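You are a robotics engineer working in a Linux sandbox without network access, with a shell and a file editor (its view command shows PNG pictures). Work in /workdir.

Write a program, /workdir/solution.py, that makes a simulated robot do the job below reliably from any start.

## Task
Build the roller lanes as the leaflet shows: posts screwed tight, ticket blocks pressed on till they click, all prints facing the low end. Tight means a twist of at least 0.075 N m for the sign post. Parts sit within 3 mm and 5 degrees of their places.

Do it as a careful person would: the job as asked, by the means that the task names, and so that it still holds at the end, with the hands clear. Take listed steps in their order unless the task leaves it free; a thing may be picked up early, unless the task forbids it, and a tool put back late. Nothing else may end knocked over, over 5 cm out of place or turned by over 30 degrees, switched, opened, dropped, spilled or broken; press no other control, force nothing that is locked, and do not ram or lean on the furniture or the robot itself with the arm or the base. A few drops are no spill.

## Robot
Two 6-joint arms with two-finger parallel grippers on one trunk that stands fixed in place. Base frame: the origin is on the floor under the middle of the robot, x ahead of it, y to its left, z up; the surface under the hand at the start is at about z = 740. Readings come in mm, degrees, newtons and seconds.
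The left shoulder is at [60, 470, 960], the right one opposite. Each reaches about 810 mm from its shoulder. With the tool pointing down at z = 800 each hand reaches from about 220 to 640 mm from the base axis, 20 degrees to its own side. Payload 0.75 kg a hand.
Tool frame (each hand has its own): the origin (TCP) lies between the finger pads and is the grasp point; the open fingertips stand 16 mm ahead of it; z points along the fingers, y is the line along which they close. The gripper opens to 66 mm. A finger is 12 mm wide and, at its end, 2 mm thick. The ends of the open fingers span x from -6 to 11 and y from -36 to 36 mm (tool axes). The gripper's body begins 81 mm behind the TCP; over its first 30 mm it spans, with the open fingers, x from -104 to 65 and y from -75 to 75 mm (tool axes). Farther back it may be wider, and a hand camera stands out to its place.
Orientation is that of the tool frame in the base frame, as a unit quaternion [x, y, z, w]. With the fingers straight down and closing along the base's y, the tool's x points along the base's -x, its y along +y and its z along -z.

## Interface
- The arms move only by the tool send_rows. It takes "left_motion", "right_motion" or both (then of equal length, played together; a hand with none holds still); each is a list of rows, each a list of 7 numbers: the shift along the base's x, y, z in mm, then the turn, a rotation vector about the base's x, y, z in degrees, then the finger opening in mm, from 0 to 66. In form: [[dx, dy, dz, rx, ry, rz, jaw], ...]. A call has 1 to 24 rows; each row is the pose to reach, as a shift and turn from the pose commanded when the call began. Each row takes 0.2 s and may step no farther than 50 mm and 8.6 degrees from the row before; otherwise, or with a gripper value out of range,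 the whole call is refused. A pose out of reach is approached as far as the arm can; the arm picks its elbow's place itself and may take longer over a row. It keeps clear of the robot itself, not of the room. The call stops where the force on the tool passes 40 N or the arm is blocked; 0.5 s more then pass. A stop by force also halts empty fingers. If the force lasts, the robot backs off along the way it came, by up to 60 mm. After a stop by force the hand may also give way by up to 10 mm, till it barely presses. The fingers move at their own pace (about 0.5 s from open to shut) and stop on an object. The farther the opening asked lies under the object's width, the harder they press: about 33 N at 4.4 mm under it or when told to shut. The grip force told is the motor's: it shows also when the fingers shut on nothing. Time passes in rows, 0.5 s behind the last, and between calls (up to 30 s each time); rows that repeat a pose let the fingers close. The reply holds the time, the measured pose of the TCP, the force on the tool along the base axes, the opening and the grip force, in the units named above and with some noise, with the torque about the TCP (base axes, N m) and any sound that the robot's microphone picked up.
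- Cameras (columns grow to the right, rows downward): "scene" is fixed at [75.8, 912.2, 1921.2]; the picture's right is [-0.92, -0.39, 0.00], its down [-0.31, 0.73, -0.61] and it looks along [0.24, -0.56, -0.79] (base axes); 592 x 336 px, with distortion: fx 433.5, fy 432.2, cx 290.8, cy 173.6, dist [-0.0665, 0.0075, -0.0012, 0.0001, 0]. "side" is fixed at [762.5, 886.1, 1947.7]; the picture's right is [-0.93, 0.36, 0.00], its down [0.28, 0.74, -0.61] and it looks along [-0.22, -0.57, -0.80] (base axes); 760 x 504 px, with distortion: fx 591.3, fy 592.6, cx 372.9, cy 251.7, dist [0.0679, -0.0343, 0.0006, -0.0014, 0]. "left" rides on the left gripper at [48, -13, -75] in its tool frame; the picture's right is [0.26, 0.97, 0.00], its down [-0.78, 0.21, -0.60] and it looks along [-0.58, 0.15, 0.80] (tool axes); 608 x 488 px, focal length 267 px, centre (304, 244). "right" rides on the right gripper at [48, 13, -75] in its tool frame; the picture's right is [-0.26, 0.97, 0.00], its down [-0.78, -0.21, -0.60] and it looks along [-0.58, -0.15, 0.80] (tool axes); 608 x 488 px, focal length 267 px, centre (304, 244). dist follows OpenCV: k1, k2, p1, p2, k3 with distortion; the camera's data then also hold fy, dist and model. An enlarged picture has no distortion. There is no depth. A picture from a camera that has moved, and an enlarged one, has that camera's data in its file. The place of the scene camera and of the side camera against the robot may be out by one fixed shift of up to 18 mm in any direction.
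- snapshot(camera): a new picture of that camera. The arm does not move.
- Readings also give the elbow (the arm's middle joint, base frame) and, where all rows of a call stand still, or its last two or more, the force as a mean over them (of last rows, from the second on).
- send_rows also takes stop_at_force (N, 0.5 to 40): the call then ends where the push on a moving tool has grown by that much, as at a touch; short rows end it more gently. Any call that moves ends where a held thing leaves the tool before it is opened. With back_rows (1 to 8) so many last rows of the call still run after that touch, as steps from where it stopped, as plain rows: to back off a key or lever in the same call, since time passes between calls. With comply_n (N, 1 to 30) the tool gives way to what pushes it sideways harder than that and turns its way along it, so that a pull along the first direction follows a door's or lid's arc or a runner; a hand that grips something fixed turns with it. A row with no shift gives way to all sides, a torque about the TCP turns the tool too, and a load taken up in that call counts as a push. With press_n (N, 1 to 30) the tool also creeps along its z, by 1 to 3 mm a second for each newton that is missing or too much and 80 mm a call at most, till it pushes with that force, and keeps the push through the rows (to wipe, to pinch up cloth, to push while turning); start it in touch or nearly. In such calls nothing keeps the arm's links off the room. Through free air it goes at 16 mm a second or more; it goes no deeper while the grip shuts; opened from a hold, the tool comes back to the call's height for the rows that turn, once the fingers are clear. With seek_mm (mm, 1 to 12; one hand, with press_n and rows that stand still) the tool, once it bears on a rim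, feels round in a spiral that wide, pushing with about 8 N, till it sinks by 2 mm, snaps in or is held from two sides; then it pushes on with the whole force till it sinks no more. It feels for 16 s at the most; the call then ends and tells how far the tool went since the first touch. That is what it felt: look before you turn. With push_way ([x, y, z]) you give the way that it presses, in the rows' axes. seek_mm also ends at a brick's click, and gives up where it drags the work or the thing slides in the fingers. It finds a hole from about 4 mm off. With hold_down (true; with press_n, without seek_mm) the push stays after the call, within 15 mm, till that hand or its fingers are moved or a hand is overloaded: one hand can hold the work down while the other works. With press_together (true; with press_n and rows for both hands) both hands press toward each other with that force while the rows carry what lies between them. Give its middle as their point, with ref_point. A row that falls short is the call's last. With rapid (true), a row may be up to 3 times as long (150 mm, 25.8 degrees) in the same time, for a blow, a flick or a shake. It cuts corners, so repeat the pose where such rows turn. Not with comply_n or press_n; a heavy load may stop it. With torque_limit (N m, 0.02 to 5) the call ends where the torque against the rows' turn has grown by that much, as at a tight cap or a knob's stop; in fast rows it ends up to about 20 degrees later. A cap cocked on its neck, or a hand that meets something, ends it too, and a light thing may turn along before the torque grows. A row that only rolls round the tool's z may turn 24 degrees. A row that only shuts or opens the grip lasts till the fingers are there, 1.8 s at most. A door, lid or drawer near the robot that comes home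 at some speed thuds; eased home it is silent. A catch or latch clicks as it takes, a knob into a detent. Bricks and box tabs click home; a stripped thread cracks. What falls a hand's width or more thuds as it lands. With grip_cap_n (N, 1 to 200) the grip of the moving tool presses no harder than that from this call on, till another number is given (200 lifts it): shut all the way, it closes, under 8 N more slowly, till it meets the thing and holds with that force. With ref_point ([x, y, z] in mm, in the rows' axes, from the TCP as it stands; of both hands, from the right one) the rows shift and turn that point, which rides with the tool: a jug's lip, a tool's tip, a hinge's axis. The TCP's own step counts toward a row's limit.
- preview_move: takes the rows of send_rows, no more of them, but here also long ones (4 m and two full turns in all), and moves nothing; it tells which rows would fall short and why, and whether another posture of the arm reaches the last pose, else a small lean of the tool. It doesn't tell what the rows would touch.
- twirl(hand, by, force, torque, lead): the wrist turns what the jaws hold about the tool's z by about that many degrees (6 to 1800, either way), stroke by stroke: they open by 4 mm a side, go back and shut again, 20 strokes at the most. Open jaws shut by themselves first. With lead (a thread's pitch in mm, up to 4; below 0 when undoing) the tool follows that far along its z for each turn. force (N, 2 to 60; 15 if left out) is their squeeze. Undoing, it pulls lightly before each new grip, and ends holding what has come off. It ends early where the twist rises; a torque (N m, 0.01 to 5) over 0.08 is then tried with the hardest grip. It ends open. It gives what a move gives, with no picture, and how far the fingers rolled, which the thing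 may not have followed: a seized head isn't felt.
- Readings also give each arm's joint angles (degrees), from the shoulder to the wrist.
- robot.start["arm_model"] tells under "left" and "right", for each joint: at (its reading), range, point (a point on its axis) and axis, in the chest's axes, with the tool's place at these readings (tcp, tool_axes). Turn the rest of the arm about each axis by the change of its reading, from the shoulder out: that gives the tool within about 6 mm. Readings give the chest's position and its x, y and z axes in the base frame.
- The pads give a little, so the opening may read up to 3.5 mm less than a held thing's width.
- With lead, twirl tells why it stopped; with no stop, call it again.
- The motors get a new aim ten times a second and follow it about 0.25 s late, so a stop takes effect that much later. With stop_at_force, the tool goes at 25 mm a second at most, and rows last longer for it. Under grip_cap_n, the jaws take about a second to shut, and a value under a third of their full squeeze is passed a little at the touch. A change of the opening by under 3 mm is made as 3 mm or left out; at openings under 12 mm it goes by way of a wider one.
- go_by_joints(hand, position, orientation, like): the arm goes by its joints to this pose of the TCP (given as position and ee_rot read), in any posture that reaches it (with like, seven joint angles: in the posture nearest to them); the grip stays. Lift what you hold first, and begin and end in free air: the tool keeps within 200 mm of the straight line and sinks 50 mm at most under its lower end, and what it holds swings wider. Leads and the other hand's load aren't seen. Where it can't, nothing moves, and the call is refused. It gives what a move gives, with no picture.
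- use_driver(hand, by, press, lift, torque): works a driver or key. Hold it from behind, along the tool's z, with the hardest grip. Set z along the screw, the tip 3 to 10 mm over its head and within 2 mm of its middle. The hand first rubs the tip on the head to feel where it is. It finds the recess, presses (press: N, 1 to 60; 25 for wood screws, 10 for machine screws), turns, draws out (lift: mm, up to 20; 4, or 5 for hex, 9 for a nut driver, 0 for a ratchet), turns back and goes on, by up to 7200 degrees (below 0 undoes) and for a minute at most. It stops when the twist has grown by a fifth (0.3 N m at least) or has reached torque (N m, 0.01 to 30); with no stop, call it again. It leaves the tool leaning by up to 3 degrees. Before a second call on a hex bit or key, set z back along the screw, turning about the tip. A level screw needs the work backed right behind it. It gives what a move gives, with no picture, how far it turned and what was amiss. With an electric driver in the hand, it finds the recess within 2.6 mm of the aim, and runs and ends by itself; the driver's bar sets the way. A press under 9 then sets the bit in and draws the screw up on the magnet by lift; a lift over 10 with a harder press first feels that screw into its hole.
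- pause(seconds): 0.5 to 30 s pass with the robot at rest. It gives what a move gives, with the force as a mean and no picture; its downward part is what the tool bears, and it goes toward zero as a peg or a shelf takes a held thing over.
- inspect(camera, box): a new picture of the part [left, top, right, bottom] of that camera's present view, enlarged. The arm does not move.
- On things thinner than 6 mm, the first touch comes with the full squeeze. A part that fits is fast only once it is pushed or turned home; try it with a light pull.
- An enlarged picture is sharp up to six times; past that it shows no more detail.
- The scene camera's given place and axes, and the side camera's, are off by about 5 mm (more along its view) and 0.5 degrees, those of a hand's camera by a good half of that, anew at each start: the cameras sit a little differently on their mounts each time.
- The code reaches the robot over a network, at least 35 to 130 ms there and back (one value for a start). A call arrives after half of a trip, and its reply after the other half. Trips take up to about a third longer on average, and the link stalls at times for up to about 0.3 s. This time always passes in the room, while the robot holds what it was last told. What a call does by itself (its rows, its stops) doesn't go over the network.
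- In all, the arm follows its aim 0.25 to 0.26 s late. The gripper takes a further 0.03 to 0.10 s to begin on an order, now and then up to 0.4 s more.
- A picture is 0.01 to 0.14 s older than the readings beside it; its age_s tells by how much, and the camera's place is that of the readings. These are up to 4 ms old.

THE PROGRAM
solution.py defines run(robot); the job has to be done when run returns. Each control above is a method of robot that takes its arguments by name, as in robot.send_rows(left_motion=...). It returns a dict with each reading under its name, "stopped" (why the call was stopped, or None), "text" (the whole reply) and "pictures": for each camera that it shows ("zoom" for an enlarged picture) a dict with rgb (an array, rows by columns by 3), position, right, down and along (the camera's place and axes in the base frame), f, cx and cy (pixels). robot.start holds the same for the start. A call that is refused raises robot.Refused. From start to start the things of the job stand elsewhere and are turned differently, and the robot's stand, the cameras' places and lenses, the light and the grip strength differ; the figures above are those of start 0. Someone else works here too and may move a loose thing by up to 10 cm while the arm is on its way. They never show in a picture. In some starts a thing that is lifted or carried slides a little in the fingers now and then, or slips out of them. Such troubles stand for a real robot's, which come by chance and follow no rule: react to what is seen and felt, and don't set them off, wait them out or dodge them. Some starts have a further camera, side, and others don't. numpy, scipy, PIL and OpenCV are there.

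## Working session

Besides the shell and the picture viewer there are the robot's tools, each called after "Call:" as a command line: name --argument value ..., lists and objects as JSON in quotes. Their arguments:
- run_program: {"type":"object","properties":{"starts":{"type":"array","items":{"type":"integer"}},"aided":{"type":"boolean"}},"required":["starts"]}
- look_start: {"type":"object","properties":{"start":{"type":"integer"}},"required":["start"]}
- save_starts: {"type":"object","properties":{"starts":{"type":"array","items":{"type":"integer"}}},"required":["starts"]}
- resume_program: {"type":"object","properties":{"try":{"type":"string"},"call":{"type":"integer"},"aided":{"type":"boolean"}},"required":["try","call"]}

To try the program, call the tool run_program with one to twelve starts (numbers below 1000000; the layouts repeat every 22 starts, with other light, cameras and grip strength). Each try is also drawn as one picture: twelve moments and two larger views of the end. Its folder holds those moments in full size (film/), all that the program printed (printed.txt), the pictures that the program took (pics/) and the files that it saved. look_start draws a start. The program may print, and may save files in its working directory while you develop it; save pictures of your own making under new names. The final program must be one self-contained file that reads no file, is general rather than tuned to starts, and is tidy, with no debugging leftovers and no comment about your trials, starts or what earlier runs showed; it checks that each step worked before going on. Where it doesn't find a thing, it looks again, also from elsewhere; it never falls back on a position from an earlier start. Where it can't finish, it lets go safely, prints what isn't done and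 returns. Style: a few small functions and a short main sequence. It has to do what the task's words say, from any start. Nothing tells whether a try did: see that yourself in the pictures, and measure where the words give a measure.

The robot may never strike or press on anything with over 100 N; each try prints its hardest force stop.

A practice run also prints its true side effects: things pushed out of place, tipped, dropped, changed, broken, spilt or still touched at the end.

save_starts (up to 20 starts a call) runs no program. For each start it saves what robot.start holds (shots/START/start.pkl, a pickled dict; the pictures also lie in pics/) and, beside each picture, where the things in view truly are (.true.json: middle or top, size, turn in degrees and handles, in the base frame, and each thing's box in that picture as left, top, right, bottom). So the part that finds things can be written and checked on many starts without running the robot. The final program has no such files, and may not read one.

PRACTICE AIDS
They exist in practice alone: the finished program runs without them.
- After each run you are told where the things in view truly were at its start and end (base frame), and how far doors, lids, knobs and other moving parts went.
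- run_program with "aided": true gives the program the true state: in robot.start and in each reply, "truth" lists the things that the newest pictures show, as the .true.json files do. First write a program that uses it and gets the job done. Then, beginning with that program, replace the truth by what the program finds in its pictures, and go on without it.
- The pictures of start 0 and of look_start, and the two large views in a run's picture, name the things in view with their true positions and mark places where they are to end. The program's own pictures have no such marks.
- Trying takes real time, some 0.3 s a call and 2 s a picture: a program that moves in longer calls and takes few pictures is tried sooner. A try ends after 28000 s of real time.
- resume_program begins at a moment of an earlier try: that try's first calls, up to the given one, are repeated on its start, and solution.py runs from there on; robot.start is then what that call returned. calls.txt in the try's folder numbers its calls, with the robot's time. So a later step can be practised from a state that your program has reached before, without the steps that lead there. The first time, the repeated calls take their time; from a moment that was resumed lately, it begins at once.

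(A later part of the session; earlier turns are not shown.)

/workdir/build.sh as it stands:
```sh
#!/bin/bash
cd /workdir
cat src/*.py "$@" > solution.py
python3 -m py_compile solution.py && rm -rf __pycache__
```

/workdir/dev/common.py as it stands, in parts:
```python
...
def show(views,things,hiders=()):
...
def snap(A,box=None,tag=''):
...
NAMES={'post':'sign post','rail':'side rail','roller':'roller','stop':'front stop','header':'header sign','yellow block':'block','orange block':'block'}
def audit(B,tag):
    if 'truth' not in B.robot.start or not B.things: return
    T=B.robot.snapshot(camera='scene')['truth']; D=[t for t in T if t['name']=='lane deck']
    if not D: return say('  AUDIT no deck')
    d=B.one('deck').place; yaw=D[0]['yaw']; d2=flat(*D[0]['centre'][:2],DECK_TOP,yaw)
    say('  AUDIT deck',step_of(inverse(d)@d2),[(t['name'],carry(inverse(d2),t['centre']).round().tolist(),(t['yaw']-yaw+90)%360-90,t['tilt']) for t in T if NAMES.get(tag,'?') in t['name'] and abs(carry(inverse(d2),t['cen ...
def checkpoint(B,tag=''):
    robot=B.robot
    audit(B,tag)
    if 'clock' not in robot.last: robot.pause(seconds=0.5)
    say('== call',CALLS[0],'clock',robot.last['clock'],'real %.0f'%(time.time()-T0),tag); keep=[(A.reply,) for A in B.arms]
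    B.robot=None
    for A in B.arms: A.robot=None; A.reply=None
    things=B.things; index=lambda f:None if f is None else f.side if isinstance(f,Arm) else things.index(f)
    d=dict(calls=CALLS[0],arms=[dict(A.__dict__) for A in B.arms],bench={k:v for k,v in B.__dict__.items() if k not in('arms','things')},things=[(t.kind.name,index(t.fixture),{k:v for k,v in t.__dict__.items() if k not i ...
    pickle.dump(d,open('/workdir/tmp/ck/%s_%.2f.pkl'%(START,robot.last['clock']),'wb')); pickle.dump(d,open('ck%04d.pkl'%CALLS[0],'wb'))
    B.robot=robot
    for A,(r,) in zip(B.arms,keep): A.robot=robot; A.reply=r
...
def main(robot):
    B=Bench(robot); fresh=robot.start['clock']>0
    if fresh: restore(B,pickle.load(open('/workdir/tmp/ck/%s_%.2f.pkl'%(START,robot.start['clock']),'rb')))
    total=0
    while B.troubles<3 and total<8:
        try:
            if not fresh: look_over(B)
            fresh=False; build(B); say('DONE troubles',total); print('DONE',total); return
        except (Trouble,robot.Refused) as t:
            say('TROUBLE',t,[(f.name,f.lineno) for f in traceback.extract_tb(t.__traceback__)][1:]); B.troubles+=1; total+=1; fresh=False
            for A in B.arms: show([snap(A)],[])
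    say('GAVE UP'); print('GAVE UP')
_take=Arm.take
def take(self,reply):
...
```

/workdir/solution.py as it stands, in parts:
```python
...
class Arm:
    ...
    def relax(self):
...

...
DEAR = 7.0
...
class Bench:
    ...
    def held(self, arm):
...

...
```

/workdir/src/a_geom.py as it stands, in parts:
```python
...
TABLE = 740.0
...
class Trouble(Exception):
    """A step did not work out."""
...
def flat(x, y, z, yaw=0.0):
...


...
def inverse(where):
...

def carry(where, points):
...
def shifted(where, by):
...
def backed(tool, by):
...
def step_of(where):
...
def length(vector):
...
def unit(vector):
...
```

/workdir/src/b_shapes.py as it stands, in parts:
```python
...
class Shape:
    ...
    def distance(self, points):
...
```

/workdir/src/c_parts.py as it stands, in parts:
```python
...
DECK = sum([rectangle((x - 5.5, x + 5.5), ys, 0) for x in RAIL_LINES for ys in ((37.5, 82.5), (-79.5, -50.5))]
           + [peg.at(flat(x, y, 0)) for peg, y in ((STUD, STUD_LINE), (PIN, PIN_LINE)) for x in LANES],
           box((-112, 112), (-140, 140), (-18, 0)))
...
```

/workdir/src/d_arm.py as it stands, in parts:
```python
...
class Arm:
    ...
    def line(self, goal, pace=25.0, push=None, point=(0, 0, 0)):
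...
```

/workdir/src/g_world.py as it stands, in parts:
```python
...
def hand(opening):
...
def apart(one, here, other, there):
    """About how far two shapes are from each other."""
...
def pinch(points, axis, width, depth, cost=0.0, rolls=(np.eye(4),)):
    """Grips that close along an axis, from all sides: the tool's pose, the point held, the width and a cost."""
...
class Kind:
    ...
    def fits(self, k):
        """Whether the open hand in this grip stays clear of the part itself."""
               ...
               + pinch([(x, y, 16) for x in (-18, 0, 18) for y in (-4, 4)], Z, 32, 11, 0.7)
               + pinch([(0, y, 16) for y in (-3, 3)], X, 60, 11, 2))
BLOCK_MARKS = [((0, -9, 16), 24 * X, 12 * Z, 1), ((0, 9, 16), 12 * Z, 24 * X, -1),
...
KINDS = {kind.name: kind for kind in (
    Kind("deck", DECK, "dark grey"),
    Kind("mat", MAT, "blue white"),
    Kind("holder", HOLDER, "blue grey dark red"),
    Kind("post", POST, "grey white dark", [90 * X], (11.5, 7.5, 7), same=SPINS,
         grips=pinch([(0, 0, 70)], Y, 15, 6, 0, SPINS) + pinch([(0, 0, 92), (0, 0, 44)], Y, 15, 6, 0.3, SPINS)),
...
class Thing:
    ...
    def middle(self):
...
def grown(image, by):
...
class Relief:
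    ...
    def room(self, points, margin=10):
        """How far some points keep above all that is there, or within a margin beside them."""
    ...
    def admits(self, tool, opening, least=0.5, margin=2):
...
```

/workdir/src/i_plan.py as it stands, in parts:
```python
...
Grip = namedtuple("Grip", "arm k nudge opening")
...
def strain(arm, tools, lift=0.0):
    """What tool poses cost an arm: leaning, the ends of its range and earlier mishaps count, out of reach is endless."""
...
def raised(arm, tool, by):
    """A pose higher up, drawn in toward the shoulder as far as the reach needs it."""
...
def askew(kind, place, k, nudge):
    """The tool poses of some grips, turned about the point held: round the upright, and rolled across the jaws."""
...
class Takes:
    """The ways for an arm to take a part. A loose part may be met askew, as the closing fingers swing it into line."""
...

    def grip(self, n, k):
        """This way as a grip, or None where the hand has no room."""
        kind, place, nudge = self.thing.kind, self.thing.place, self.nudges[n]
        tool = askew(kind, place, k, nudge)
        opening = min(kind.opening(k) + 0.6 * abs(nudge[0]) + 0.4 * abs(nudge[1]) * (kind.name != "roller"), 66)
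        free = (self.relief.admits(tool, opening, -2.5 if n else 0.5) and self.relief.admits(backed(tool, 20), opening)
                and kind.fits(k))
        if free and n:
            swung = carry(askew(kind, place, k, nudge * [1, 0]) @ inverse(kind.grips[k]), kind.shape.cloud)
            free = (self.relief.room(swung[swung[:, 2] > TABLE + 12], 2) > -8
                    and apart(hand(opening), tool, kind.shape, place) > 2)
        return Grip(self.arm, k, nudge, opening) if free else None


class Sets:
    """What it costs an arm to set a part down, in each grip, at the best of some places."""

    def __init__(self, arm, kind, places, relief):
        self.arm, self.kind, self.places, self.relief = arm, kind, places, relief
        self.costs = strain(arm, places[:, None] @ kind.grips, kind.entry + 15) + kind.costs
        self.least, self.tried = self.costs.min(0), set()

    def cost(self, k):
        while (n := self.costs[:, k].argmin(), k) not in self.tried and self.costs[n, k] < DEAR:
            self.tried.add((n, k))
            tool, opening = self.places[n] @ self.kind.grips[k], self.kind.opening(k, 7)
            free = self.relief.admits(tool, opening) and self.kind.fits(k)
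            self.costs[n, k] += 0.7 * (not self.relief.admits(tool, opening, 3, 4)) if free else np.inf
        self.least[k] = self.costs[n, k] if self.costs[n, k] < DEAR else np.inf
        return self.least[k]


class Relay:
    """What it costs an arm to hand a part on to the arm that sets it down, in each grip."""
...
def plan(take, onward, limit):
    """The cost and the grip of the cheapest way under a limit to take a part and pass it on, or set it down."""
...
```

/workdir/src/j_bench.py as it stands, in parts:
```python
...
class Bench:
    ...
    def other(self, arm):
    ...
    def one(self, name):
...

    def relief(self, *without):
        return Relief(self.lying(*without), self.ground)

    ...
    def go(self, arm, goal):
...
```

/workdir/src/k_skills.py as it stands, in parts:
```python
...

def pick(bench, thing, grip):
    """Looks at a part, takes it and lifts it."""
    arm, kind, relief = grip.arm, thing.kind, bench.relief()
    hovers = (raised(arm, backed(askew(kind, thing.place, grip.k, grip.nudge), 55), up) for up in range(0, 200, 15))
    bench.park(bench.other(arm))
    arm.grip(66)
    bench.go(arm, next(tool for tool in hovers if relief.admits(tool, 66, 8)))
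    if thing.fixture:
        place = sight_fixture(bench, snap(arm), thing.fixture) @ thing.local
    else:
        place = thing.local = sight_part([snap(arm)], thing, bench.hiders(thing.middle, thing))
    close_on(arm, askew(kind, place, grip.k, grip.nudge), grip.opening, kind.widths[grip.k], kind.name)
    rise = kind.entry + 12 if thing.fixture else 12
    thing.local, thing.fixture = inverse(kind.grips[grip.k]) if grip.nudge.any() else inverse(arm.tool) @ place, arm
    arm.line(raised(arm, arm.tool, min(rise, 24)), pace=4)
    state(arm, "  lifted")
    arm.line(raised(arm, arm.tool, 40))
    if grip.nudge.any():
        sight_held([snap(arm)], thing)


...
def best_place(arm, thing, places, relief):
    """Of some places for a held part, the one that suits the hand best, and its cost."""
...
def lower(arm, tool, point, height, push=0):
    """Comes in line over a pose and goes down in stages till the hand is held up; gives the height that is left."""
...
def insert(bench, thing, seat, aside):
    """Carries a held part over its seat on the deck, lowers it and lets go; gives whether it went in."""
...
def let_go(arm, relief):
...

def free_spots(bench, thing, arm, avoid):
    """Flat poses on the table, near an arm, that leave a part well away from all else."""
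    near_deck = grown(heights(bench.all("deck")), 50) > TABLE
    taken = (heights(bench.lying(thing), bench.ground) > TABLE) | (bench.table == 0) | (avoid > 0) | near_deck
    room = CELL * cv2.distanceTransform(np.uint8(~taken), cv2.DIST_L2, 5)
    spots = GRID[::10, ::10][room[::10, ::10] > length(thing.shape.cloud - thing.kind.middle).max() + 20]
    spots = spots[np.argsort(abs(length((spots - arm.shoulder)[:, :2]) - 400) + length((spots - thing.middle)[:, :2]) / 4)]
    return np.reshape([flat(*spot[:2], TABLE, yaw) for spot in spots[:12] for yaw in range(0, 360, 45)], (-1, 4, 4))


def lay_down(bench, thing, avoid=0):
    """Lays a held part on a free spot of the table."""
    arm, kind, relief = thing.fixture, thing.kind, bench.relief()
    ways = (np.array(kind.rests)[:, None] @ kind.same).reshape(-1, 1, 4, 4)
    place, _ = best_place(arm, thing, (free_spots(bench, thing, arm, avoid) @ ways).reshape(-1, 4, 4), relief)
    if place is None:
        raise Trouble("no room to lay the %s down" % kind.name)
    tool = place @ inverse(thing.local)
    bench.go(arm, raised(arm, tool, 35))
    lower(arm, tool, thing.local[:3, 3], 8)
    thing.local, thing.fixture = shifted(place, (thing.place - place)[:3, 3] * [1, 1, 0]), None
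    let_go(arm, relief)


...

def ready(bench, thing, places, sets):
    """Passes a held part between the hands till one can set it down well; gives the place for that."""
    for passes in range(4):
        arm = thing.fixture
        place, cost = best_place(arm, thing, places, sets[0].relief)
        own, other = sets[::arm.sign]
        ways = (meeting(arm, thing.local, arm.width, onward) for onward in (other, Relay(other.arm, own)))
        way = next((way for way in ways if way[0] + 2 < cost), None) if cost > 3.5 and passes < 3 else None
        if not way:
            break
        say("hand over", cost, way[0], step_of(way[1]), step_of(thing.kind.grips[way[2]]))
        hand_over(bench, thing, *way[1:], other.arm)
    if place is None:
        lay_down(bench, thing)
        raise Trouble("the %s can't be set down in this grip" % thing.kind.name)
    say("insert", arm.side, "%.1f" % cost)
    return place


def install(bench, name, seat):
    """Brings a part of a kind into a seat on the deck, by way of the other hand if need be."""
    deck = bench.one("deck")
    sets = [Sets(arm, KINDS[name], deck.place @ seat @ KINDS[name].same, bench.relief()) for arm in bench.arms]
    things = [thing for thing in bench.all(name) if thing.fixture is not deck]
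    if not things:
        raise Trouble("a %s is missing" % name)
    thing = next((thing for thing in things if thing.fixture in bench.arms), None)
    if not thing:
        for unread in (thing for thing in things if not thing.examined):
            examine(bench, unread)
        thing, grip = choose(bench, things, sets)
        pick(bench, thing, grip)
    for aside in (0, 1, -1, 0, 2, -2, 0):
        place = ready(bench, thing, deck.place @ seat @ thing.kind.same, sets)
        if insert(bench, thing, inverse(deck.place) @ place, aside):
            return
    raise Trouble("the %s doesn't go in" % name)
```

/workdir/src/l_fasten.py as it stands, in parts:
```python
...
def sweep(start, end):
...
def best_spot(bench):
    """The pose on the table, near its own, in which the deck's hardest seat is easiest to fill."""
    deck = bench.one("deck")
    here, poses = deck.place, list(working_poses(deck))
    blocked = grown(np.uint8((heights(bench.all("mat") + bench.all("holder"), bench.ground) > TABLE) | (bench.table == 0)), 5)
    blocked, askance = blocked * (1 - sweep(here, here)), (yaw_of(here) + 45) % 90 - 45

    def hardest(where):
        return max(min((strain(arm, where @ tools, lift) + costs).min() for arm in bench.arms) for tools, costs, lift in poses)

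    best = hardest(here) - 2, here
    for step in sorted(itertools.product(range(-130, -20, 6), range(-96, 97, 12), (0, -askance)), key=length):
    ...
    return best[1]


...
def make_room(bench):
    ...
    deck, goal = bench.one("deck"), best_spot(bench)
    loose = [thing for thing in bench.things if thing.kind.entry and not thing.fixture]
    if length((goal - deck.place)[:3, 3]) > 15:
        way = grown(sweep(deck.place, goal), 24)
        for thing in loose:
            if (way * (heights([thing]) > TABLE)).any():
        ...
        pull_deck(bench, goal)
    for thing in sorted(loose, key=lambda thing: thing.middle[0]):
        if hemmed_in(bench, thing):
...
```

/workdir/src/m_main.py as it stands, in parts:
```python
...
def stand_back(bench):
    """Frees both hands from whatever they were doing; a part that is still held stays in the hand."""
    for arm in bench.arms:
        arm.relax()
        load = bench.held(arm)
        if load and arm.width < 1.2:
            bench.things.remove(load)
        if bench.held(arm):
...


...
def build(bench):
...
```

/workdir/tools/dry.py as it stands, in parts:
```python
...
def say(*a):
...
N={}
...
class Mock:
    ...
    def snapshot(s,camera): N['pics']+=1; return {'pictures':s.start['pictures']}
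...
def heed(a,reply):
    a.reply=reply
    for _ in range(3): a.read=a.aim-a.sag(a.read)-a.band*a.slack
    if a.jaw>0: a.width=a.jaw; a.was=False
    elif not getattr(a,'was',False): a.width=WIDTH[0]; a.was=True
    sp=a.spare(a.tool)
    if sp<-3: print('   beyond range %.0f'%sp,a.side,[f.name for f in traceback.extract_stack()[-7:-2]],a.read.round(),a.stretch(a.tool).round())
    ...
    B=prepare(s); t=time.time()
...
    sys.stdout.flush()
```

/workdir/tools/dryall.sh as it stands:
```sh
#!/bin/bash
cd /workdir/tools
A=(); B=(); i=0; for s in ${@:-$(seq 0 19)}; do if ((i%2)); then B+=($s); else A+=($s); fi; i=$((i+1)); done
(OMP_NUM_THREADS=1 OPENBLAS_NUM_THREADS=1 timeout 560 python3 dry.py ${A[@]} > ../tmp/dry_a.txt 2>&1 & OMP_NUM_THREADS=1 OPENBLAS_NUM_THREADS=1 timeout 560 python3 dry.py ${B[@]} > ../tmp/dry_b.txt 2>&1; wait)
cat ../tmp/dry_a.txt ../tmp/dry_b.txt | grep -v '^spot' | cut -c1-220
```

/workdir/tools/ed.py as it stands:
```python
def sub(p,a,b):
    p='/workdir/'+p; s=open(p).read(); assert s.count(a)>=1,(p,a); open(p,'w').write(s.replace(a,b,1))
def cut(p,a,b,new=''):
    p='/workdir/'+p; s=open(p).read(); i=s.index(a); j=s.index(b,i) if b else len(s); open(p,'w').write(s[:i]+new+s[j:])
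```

```bash
cd /workdir/tools; cat > /tmp/e1.py <<'EOF'
from ed import *
sub('src/g_world.py','''               + pinch([(0, y, 16) for y in (-3, 3)], X, 60, 11, 2))''','''               + pinch([(x, y, 16) for x in (-24, 24) for y in (-3, 3)], Z, 32, 11, 1.2)
               + pinch([(0, y, 16) for y in (-3, 3)], X, 60, 11, 2))''')
cut('src/k_skills.py','def lay_down','def ready','''def lay_down(bench, thing, place):
    arm, relief, tool = thing.fixture, bench.relief(), place @ inverse(thing.local)
    bench.go(arm, raised(arm, tool, 35))
    lower(arm, tool, thing.local[:3, 3], 8)
    thing.local, thing.fixture = shifted(place, (thing.place - place)[:3, 3] * [1, 1, 0]), None
    let_go(arm, relief)


def get_rid_of(bench, thing):
    """Lays a held part on the table in any way that the grip allows."""
    ways = (np.array(thing.kind.rests)[:, None] @ thing.kind.same).reshape(-1, 1, 4, 4)
    places = (free_spots(bench, thing, thing.fixture) @ ways).reshape(-1, 4, 4)
    place, _ = best_place(thing.fixture, thing, places, bench.relief())
    if place is None:
        raise Trouble("no room to lay the %s down" % thing.kind.name)
    lay_down(bench, thing, place)


def in_the_way(bench, thing):
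    """The loose part that lies most in the way of the nearer hand."""
    shoulder = min((arm.shoulder for arm in bench.arms), key=lambda shoulder: length(shoulder - thing.middle))
    front = thing.middle + 60 * unit((shoulder - thing.middle) * [1, 1, 0])
    return min((other for other in bench.loose() if other is not thing), default=None,
               key=lambda other: length(carry(other.place, other.shape.cloud) - front).min())


def move_aside(bench, thing, avoid=0, upright=False, others=2):
    """Takes a part and lays it down elsewhere; if need be some others go first."""
    rest = inverse(flat(*thing.middle[:2], carry(thing.place, thing.shape.cloud)[:, 2].min())) @ thing.place
    places = np.vstack([free_spots(bench, thing, arm, avoid) for arm in bench.arms]) @ (thing.kind.rests[0] if upright else rest)
    sets = [Sets(arm, thing.kind, places, bench.relief(thing)) for arm in bench.arms]
    _, grip = choose(bench, [thing], sets)
    if grip:
        pick(bench, thing, grip)
        lay_down(bench, thing, ready(bench, thing, sets))
    elif others and (other := in_the_way(bench, thing)):
        move_aside(bench, other, avoid, others=0)
        move_aside(bench, thing, avoid, upright, others - 1)
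    else:
        raise Trouble("the %s is out of reach" % thing.kind.name)


def choose(bench, things, sets):
    """The part that is easiest to bring to a place and its first grip, if there is one."""
    ways, best = [sets], (2 * DEAR, things[0], None)
    for _ in range(2):
        ways.append([Relay(arm, onward) for arm, onward in zip(bench.arms, ways[-1][::-1])])
    for nudged, hops, enough in ((0, 0, 1.2), (0, 1, 3.5), (1, 0, 4), (1, 1, 6), (0, 2, 9), (1, 2, 12)):
        for thing, onward in itertools.product(things, ways[hops]):
            if best[0] > enough:
                cost, grip = plan(Takes(onward.arm, thing, bench.relief(thing), nudged), onward, best[0])
                best = (cost, thing, grip) if grip else best
    if best[2]: say("plan", best[1].kind.name, best[1].middle, "%.1f" % best[0], best[2].arm.side, best[2].nudge, step_of(best[1].kind.grips[best[2].k]))
    return best[1:]


''')
sub('src/k_skills.py','def free_spots(bench, thing, arm, avoid):','def free_spots(bench, thing, arm, avoid=0):')
sub('src/k_skills.py','def ready(bench, thing, places, sets):','def ready(bench, thing, sets):')
sub('src/k_skills.py','best_place(arm, thing, places, sets[0].relief)','best_place(arm, thing, sets[0].places, sets[0].relief)')
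sub('src/k_skills.py','''        lay_down(bench, thing)
        raise Trouble("the %s can't be set''','''        get_rid_of(bench, thing)
        raise Trouble("the %s can't be set''')
sub('src/k_skills.py','''        pick(bench, thing, grip)
    for aside in (0, 1, -1, 0, 2, -2, 0):
        place = ready(bench, thing, deck.place @ seat @ thing.kind.same, sets)
        if insert(bench, thing, inverse(deck.place) @ place, aside):
''','''        if not grip:
            move_aside(bench, thing, upright=True)
            raise Trouble("the %s lay badly" % name)
        pick(bench, thing, grip)
    for aside in (0, 1, -1, 0, 2, -2, 0):
        if insert(bench, thing, base @ ready(bench, thing, sets), aside):
''')
sub('src/k_skills.py','''    deck = bench.one("deck")
    sets = [Sets(arm, KINDS[name], deck.place''','''    deck = bench.one("deck")
    base = inverse(deck.place)
    sets = [Sets(arm, KINDS[name], deck.place''')
sub('src/j_bench.py','''    def relief(self, *without):''','''    def loose(self):
        return [thing for thing in self.things if thing.kind.entry and not thing.fixture]

    def relief(self, *without):''')
sub('src/l_fasten.py','''    loose = [thing for thing in bench.things if thing.kind.entry and not thing.fixture]
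''','')
sub('src/l_fasten.py','for thing in loose:','for thing in bench.loose():')
sub('src/l_fasten.py','sorted(loose, key','sorted(bench.loose(), key')
sub('src/l_fasten.py','''    def hardest(where):
        return max(min((strain(arm, where @ tools, lift) + costs).min() for arm in bench.arms) for tools, costs, lift in poses)
''','''    far = [thing for thing in bench.loose() if min(length((thing.middle - arm.shoulder)[:2]) for arm in bench.arms) > 660]

    def hardest(where):
        gaps = [DECK.distance(carry(inverse(where) @ thing.place, thing.shape.cloud)).min() for thing in far]
        seats = [min((strain(arm, where @ tools, lift) + costs).min() for arm in bench.arms) for tools, costs, lift in poses]
        return max(*seats, 6 - min(gaps, default=60) / 10)
''')
sub('src/l_fasten.py','''"""The pose on the table, near its own, in which the deck's hardest seat is easiest to fill."""''','''"""The pose near its own in which the deck's hardest seat is easiest to fill and far parts have room."""''')
EOF
python3 - < /tmp/e1.py; ./dryall.sh
```

```text
0 OK 599 3678 91 5  r0.4 h9.0n p5.5 p4.5 r5.8 r2.8 r0.9 r1.4 r0.9 r0.9 r2.1 r0.7 r0.5 r0.6 r1.9 y3.8 o4.1 s1.6 s0.6 h5.4 15s
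2 OK 531 3025 86 2  r4.1n p0.7 p1.7 r0.4 r0.4 r1.8 r2.2 r1.2 r1.5 r0.8 r1.3 r0.6 r0.9 r0.6 y3.6 o4.5 s0.3 s0.5 h1.7 13s
4 OK 508 3073 85 6  p1.9 p5.6 r0.5 r2.7 r4.9 r1.2 r1.1 r0.9 r0.6 r0.5 r0.6 r1.6 r1.6 y4.2 o3.6 s0.5 s1.1 h10.3 12s
6 OK 510 3013 85 4  h7.4n p1.7 p3.8 r0.4 r0.7 r4.7 r4.2 r1.2 r2.1 r0.8 r2.0 r0.7 r1.4 r2.1 y3.7 o3.8 s0.4 s0.6 h6.0 12s
8 OK 525 3098 85 5  p1.7 p0.7 r1.1 r0.4 r0.4 r1.4 r4.7 r1.1 r3.5 r0.7 r2.5 r0.7 r2.4 y3.6 o4.0 s0.4 s0.4 h8.4 16s
10 OK 592 3447 92 5  r1.4 r0.5 y4.0n p3.0 p5.6 r0.6 r3.3 r4.8 r1.2 r1.0 r0.9 r0.5 r0.8 r0.5 r0.5 r0.4 y5.1 o3.7 s0.6 s1.7 h6.5n 15s
12 OK 641 3733 98 4  y1.9n r0.4 o3.5n r7.0n h6.1n p5.0 p5.6 r0.7 r3.0 r5.5 r1.3 r1.2 r1.0 r0.5 r0.7 r0.6 r0.8 r1.4 y0.5 o3.7 s0.6 s1.8 h6.7n 18s
14 OK 500 2980 83 3  h3.8n p3.9 p1.6 r4.7 r1.1 r0.5 r1.3 r3.8 r0.8 r2.0 r0.6 r1.2 r1.7 r1.8 y4.0 o4.1 s0.7 s0.5 h3.6 8s
16 OK 562 3343 89 2  o1.2n r0.4 p1.6 p3.8 r0.4 r0.7 r4.2 r1.6 r1.1 r1.0 r0.7 r0.8 r0.4 r3.5n r4.0n y4.9 o3.5 s0.4 s0.6 h5.7 13s
18 OK 549 3325 87 5  r0.4 p0.3 p0.4 r0.4 r0.6 r5.9 r1.3 r0.7 r0.9 r0.6 r0.7 r0.7 r2.2 r2.4 y5.0 o8.9 s1.0 s7.4 h2.2 12s
1 OK 540 3276 85 5  y3.0 p0.3 p0.3 r0.4 r0.3 r0.4 r0.8 r3.2 r4.1n r2.0 r4.4 r1.8 r4.4 r2.1 y5.8 o5.9n s0.5 s0.7 h1.1 19s
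3 OK 517 3050 84 4  p1.9 p0.8 r3.4 r0.5 r0.4 r1.2 r2.2 r0.7 r1.6 r0.7 r1.1 r0.9 r2.2 y3.9 o3.7 s0.6 s0.5 h8.1 13s
5 TROUBLE the yellow block lay badly [('build', 56), ('install', 229)] 418 2492 64 2  r0.4 p0.5 p0.3 r5.4 r1.1 r0.5 r0.8 r0.7 r0.5 r0.9 r0.4 r0.7 r2.0 r2.2 y4.2 12s
7 TROUBLE the roller is out of reach [('build', 49), ('make_room', 212), ('move_aside', 176), ('move_aside', 176), ('move_aside', 178)] 50 312 2 0  h0.6 r1.5 7s
9 TROUBLE the yellow block is out of reach [('build', 49), ('make_room', 208), ('move_aside', 176), ('move_aside', 176), ('move_aside', 178)] 48 317 3 0  r0.5 h8.5n 6s
11 OK 607 3818 88 6  r2.8 r0.4 p5.5 p5.5 r5.5 r2.9 r1.1 r1.3 r0.7 r0.7 r1.2 r1.0 r0.5 r0.6 r0.5 y3.8 o5.0 s2.9 s0.7 h5.5 16s
13 OK 489 2833 80 3  p1.5 p0.5 r1.6 r0.5 r0.4 r1.3 r4.8 r0.8 r2.6 r0.8 r1.4 r1.7 r2.9 y3.7 o3.6 s0.5 s0.5 h2.9 13s
15 OK 568 3445 91 8  p3.9 p1.7 r3.3 r0.8 r0.5 r2.1 r4.7 r2.1 r5.0 r1.3 r4.8 r0.8 r5.8n y4.6n o5.1n s0.6 s0.5 h6.7 20s
17 OK 588 3585 93 7  o4.9 h4.5n p5.6 p3.9 r5.2 r5.1 r0.9 r1.0 r1.1 r1.1 r0.7 r0.4 r0.6 r0.4 r3.1 y5.6 o3.7 s2.9 s0.7 h6.5 15s
19 OK 632 3830 91 7  y8.7 r2.8 o4.8 p1.3 p0.6 r0.6 r0.4 r0.3 r2.6 r4.9 r4.3 r4.7 r3.8 r4.7 r3.7n r5.1 y4.2 o3.6 s0.4 s0.4 h2.5 20s
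```

```bash
cd /workdir/tools; cat > /tmp/e1.py <<'EOF'
from ed import *
cut('src/i_plan.py','    def grip(self, n, k):','class Sets','''    def grip(self, n, k):
        """This way as a grip, or None where the hand has no room."""
        kind, place, nudge = self.thing.kind, self.thing.place, self.nudges[n]
        tool, slant = askew(kind, place, k, nudge), 0.6 * abs(nudge[0]) + 0.4 * abs(nudge[1]) * (kind.name != "roller")
        for play, least in ((12, -2.5), (5, -3)) if n else ((12, 0.5),):
            opening = kind.opening(k, play + round(slant))
            if (self.relief.admits(tool, opening, least) and self.relief.admits(backed(tool, 20), opening) and kind.fits(k)
                    and (not n or self.swings(tool, opening, k, nudge))):
                return Grip(self.arm, k, nudge, opening)

    def swings(self, tool, opening, k, nudge):
        """Whether the fingers get round the part as it lies, and it has room to swing into line."""
        kind, place = self.thing.kind, self.thing.place
        swung = carry(askew(kind, place, k, nudge * [1, 0]) @ inverse(kind.grips[k]), kind.shape.cloud)
        return self.relief.room(swung[swung[:, 2] > TABLE + 12], 2) > -8 and apart(hand(opening), tool, kind.shape, place) > 1.4


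''')
sub('src/l_fasten.py','''        way = grown(sweep(deck.place, goal), 24)
''','''        way = grown(sweep(deck.place, goal) * (1 - grown(sweep(deck.place, deck.place), 4)), 24)
''')
sub('tools/dry.py',"""    try: build(B); print(s,'OK',*N.values(),'%.0fs'%(time.time()-t))
    except Trouble as e: print(s,'TROUBLE',e,[(f.name,f.lineno) for f in traceback.extract_tb(e.__traceback__)][1:],*N.values(),'%.0fs'%(time.time()-t))
""","""    for _ in range(3):
      try: build(B); print(s,'OK',*N.values(),'%.0fs'%(time.time()-t)); break
      except Trouble as e: print(s,'TROUBLE',e,[(f.name,f.lineno) for f in traceback.extract_tb(e.__traceback__)][1:],*N.values(),'%.0fs'%(time.time()-t)); stand_back(B)
""")
EOF
python3 - < /tmp/e1.py; ./dryall.sh 5 7 9 12
```

```text
5 TROUBLE the yellow block lay badly [('build', 56), ('install', 229)] 418 2492 64 2  r0.4 p0.5 p0.3 r5.4 r1.1 r0.5 r0.8 r0.7 r0.5 r0.9 r0.4 r0.7 r2.0 r2.2 y4.2 11s
5 OK 565 3376 88 4  r0.4 p0.5 p0.3 r5.4 r1.1 r0.5 r0.8 r0.7 r0.5 r0.9 r0.4 r0.7 r2.0 r2.2 y4.2 y4.3n o7.7 s4.8 s1.1 h0.5 15s
9 OK 590 3526 91 3  r0.5 y4.4n h8.5n p1.6 p4.2 r0.4 r0.9 r4.9 r1.2 r1.1 r0.7 r0.4 r0.6 r0.5 r1.7 r1.5 y3.8 o3.7 s0.4 s0.8 h3.6 12s
7 OK 506 2954 83 3  r5.1n p0.6 p1.6 r0.4 r0.5 r1.5 r1.0 r1.2 r2.2 r0.9 r2.2 r1.0 r1.3 r0.6 y5.8 o4.0 s0.5 s0.6 h1.8 9s
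12 OK 645 3755 98 4  y1.9n r0.4 o3.5n r5.1n h6.1n p5.0 p5.6 r0.7 r3.0 r5.5 r1.3 r1.2 r1.0 r0.5 r0.7 r0.5 r0.8 r1.4 y0.5 o3.7 s0.6 s1.8 h6.7n 16s
```

```bash
cd /workdir/tools; cat > /tmp/e1.py <<'EOF'
from ed import *
sub('src/m_main.py','''        arm.relax()
        load = bench.held(arm)
''','''        arm.relax()
        arm.mishaps.append(arm.tool)
        load = bench.held(arm)
''')
sub('dev/common.py','def checkpoint(B,tag=\'\'):','''def census(B):
    if 'truth' not in B.robot.start or not B.things: return
    T=B.robot.snapshot(camera='scene')['truth']; d=inverse(B.one('deck').place); odd=[]
    for t in T:
        own=[x for x in B.things if NAMES.get(x.kind.name,'?') in t['name'] and x.kind.entry]
        if own and (m:=min(length(x.middle-t['centre']) for x in own))>9: odd.append((t['name'],np.round(t['centre']).tolist(),'deck',carry(d,t['centre']).round().tolist(),t['yaw'],t['tilt'],round(m)))
    say('  CENSUS',len(T),odd)
def checkpoint(B,tag=''):''')
sub('dev/common.py',"    audit(B,tag)\n","    audit(B,tag) if tag not in('stock','deck') else census(B)\n")
sub('dev/common.py',"            for A in B.arms: show([snap(A)],[])\n","            for A in B.arms: show([snap(A)],[])\n            census(B)\n")
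sub('dev/common.py',"while B.troubles<3 and total<8","while B.troubles<3 and total<6")
EOF
python3 - < /tmp/e1.py; cd ..; ./build.sh dev/common.py; wc -l solution.py
```

```text
1937 solution.py
```

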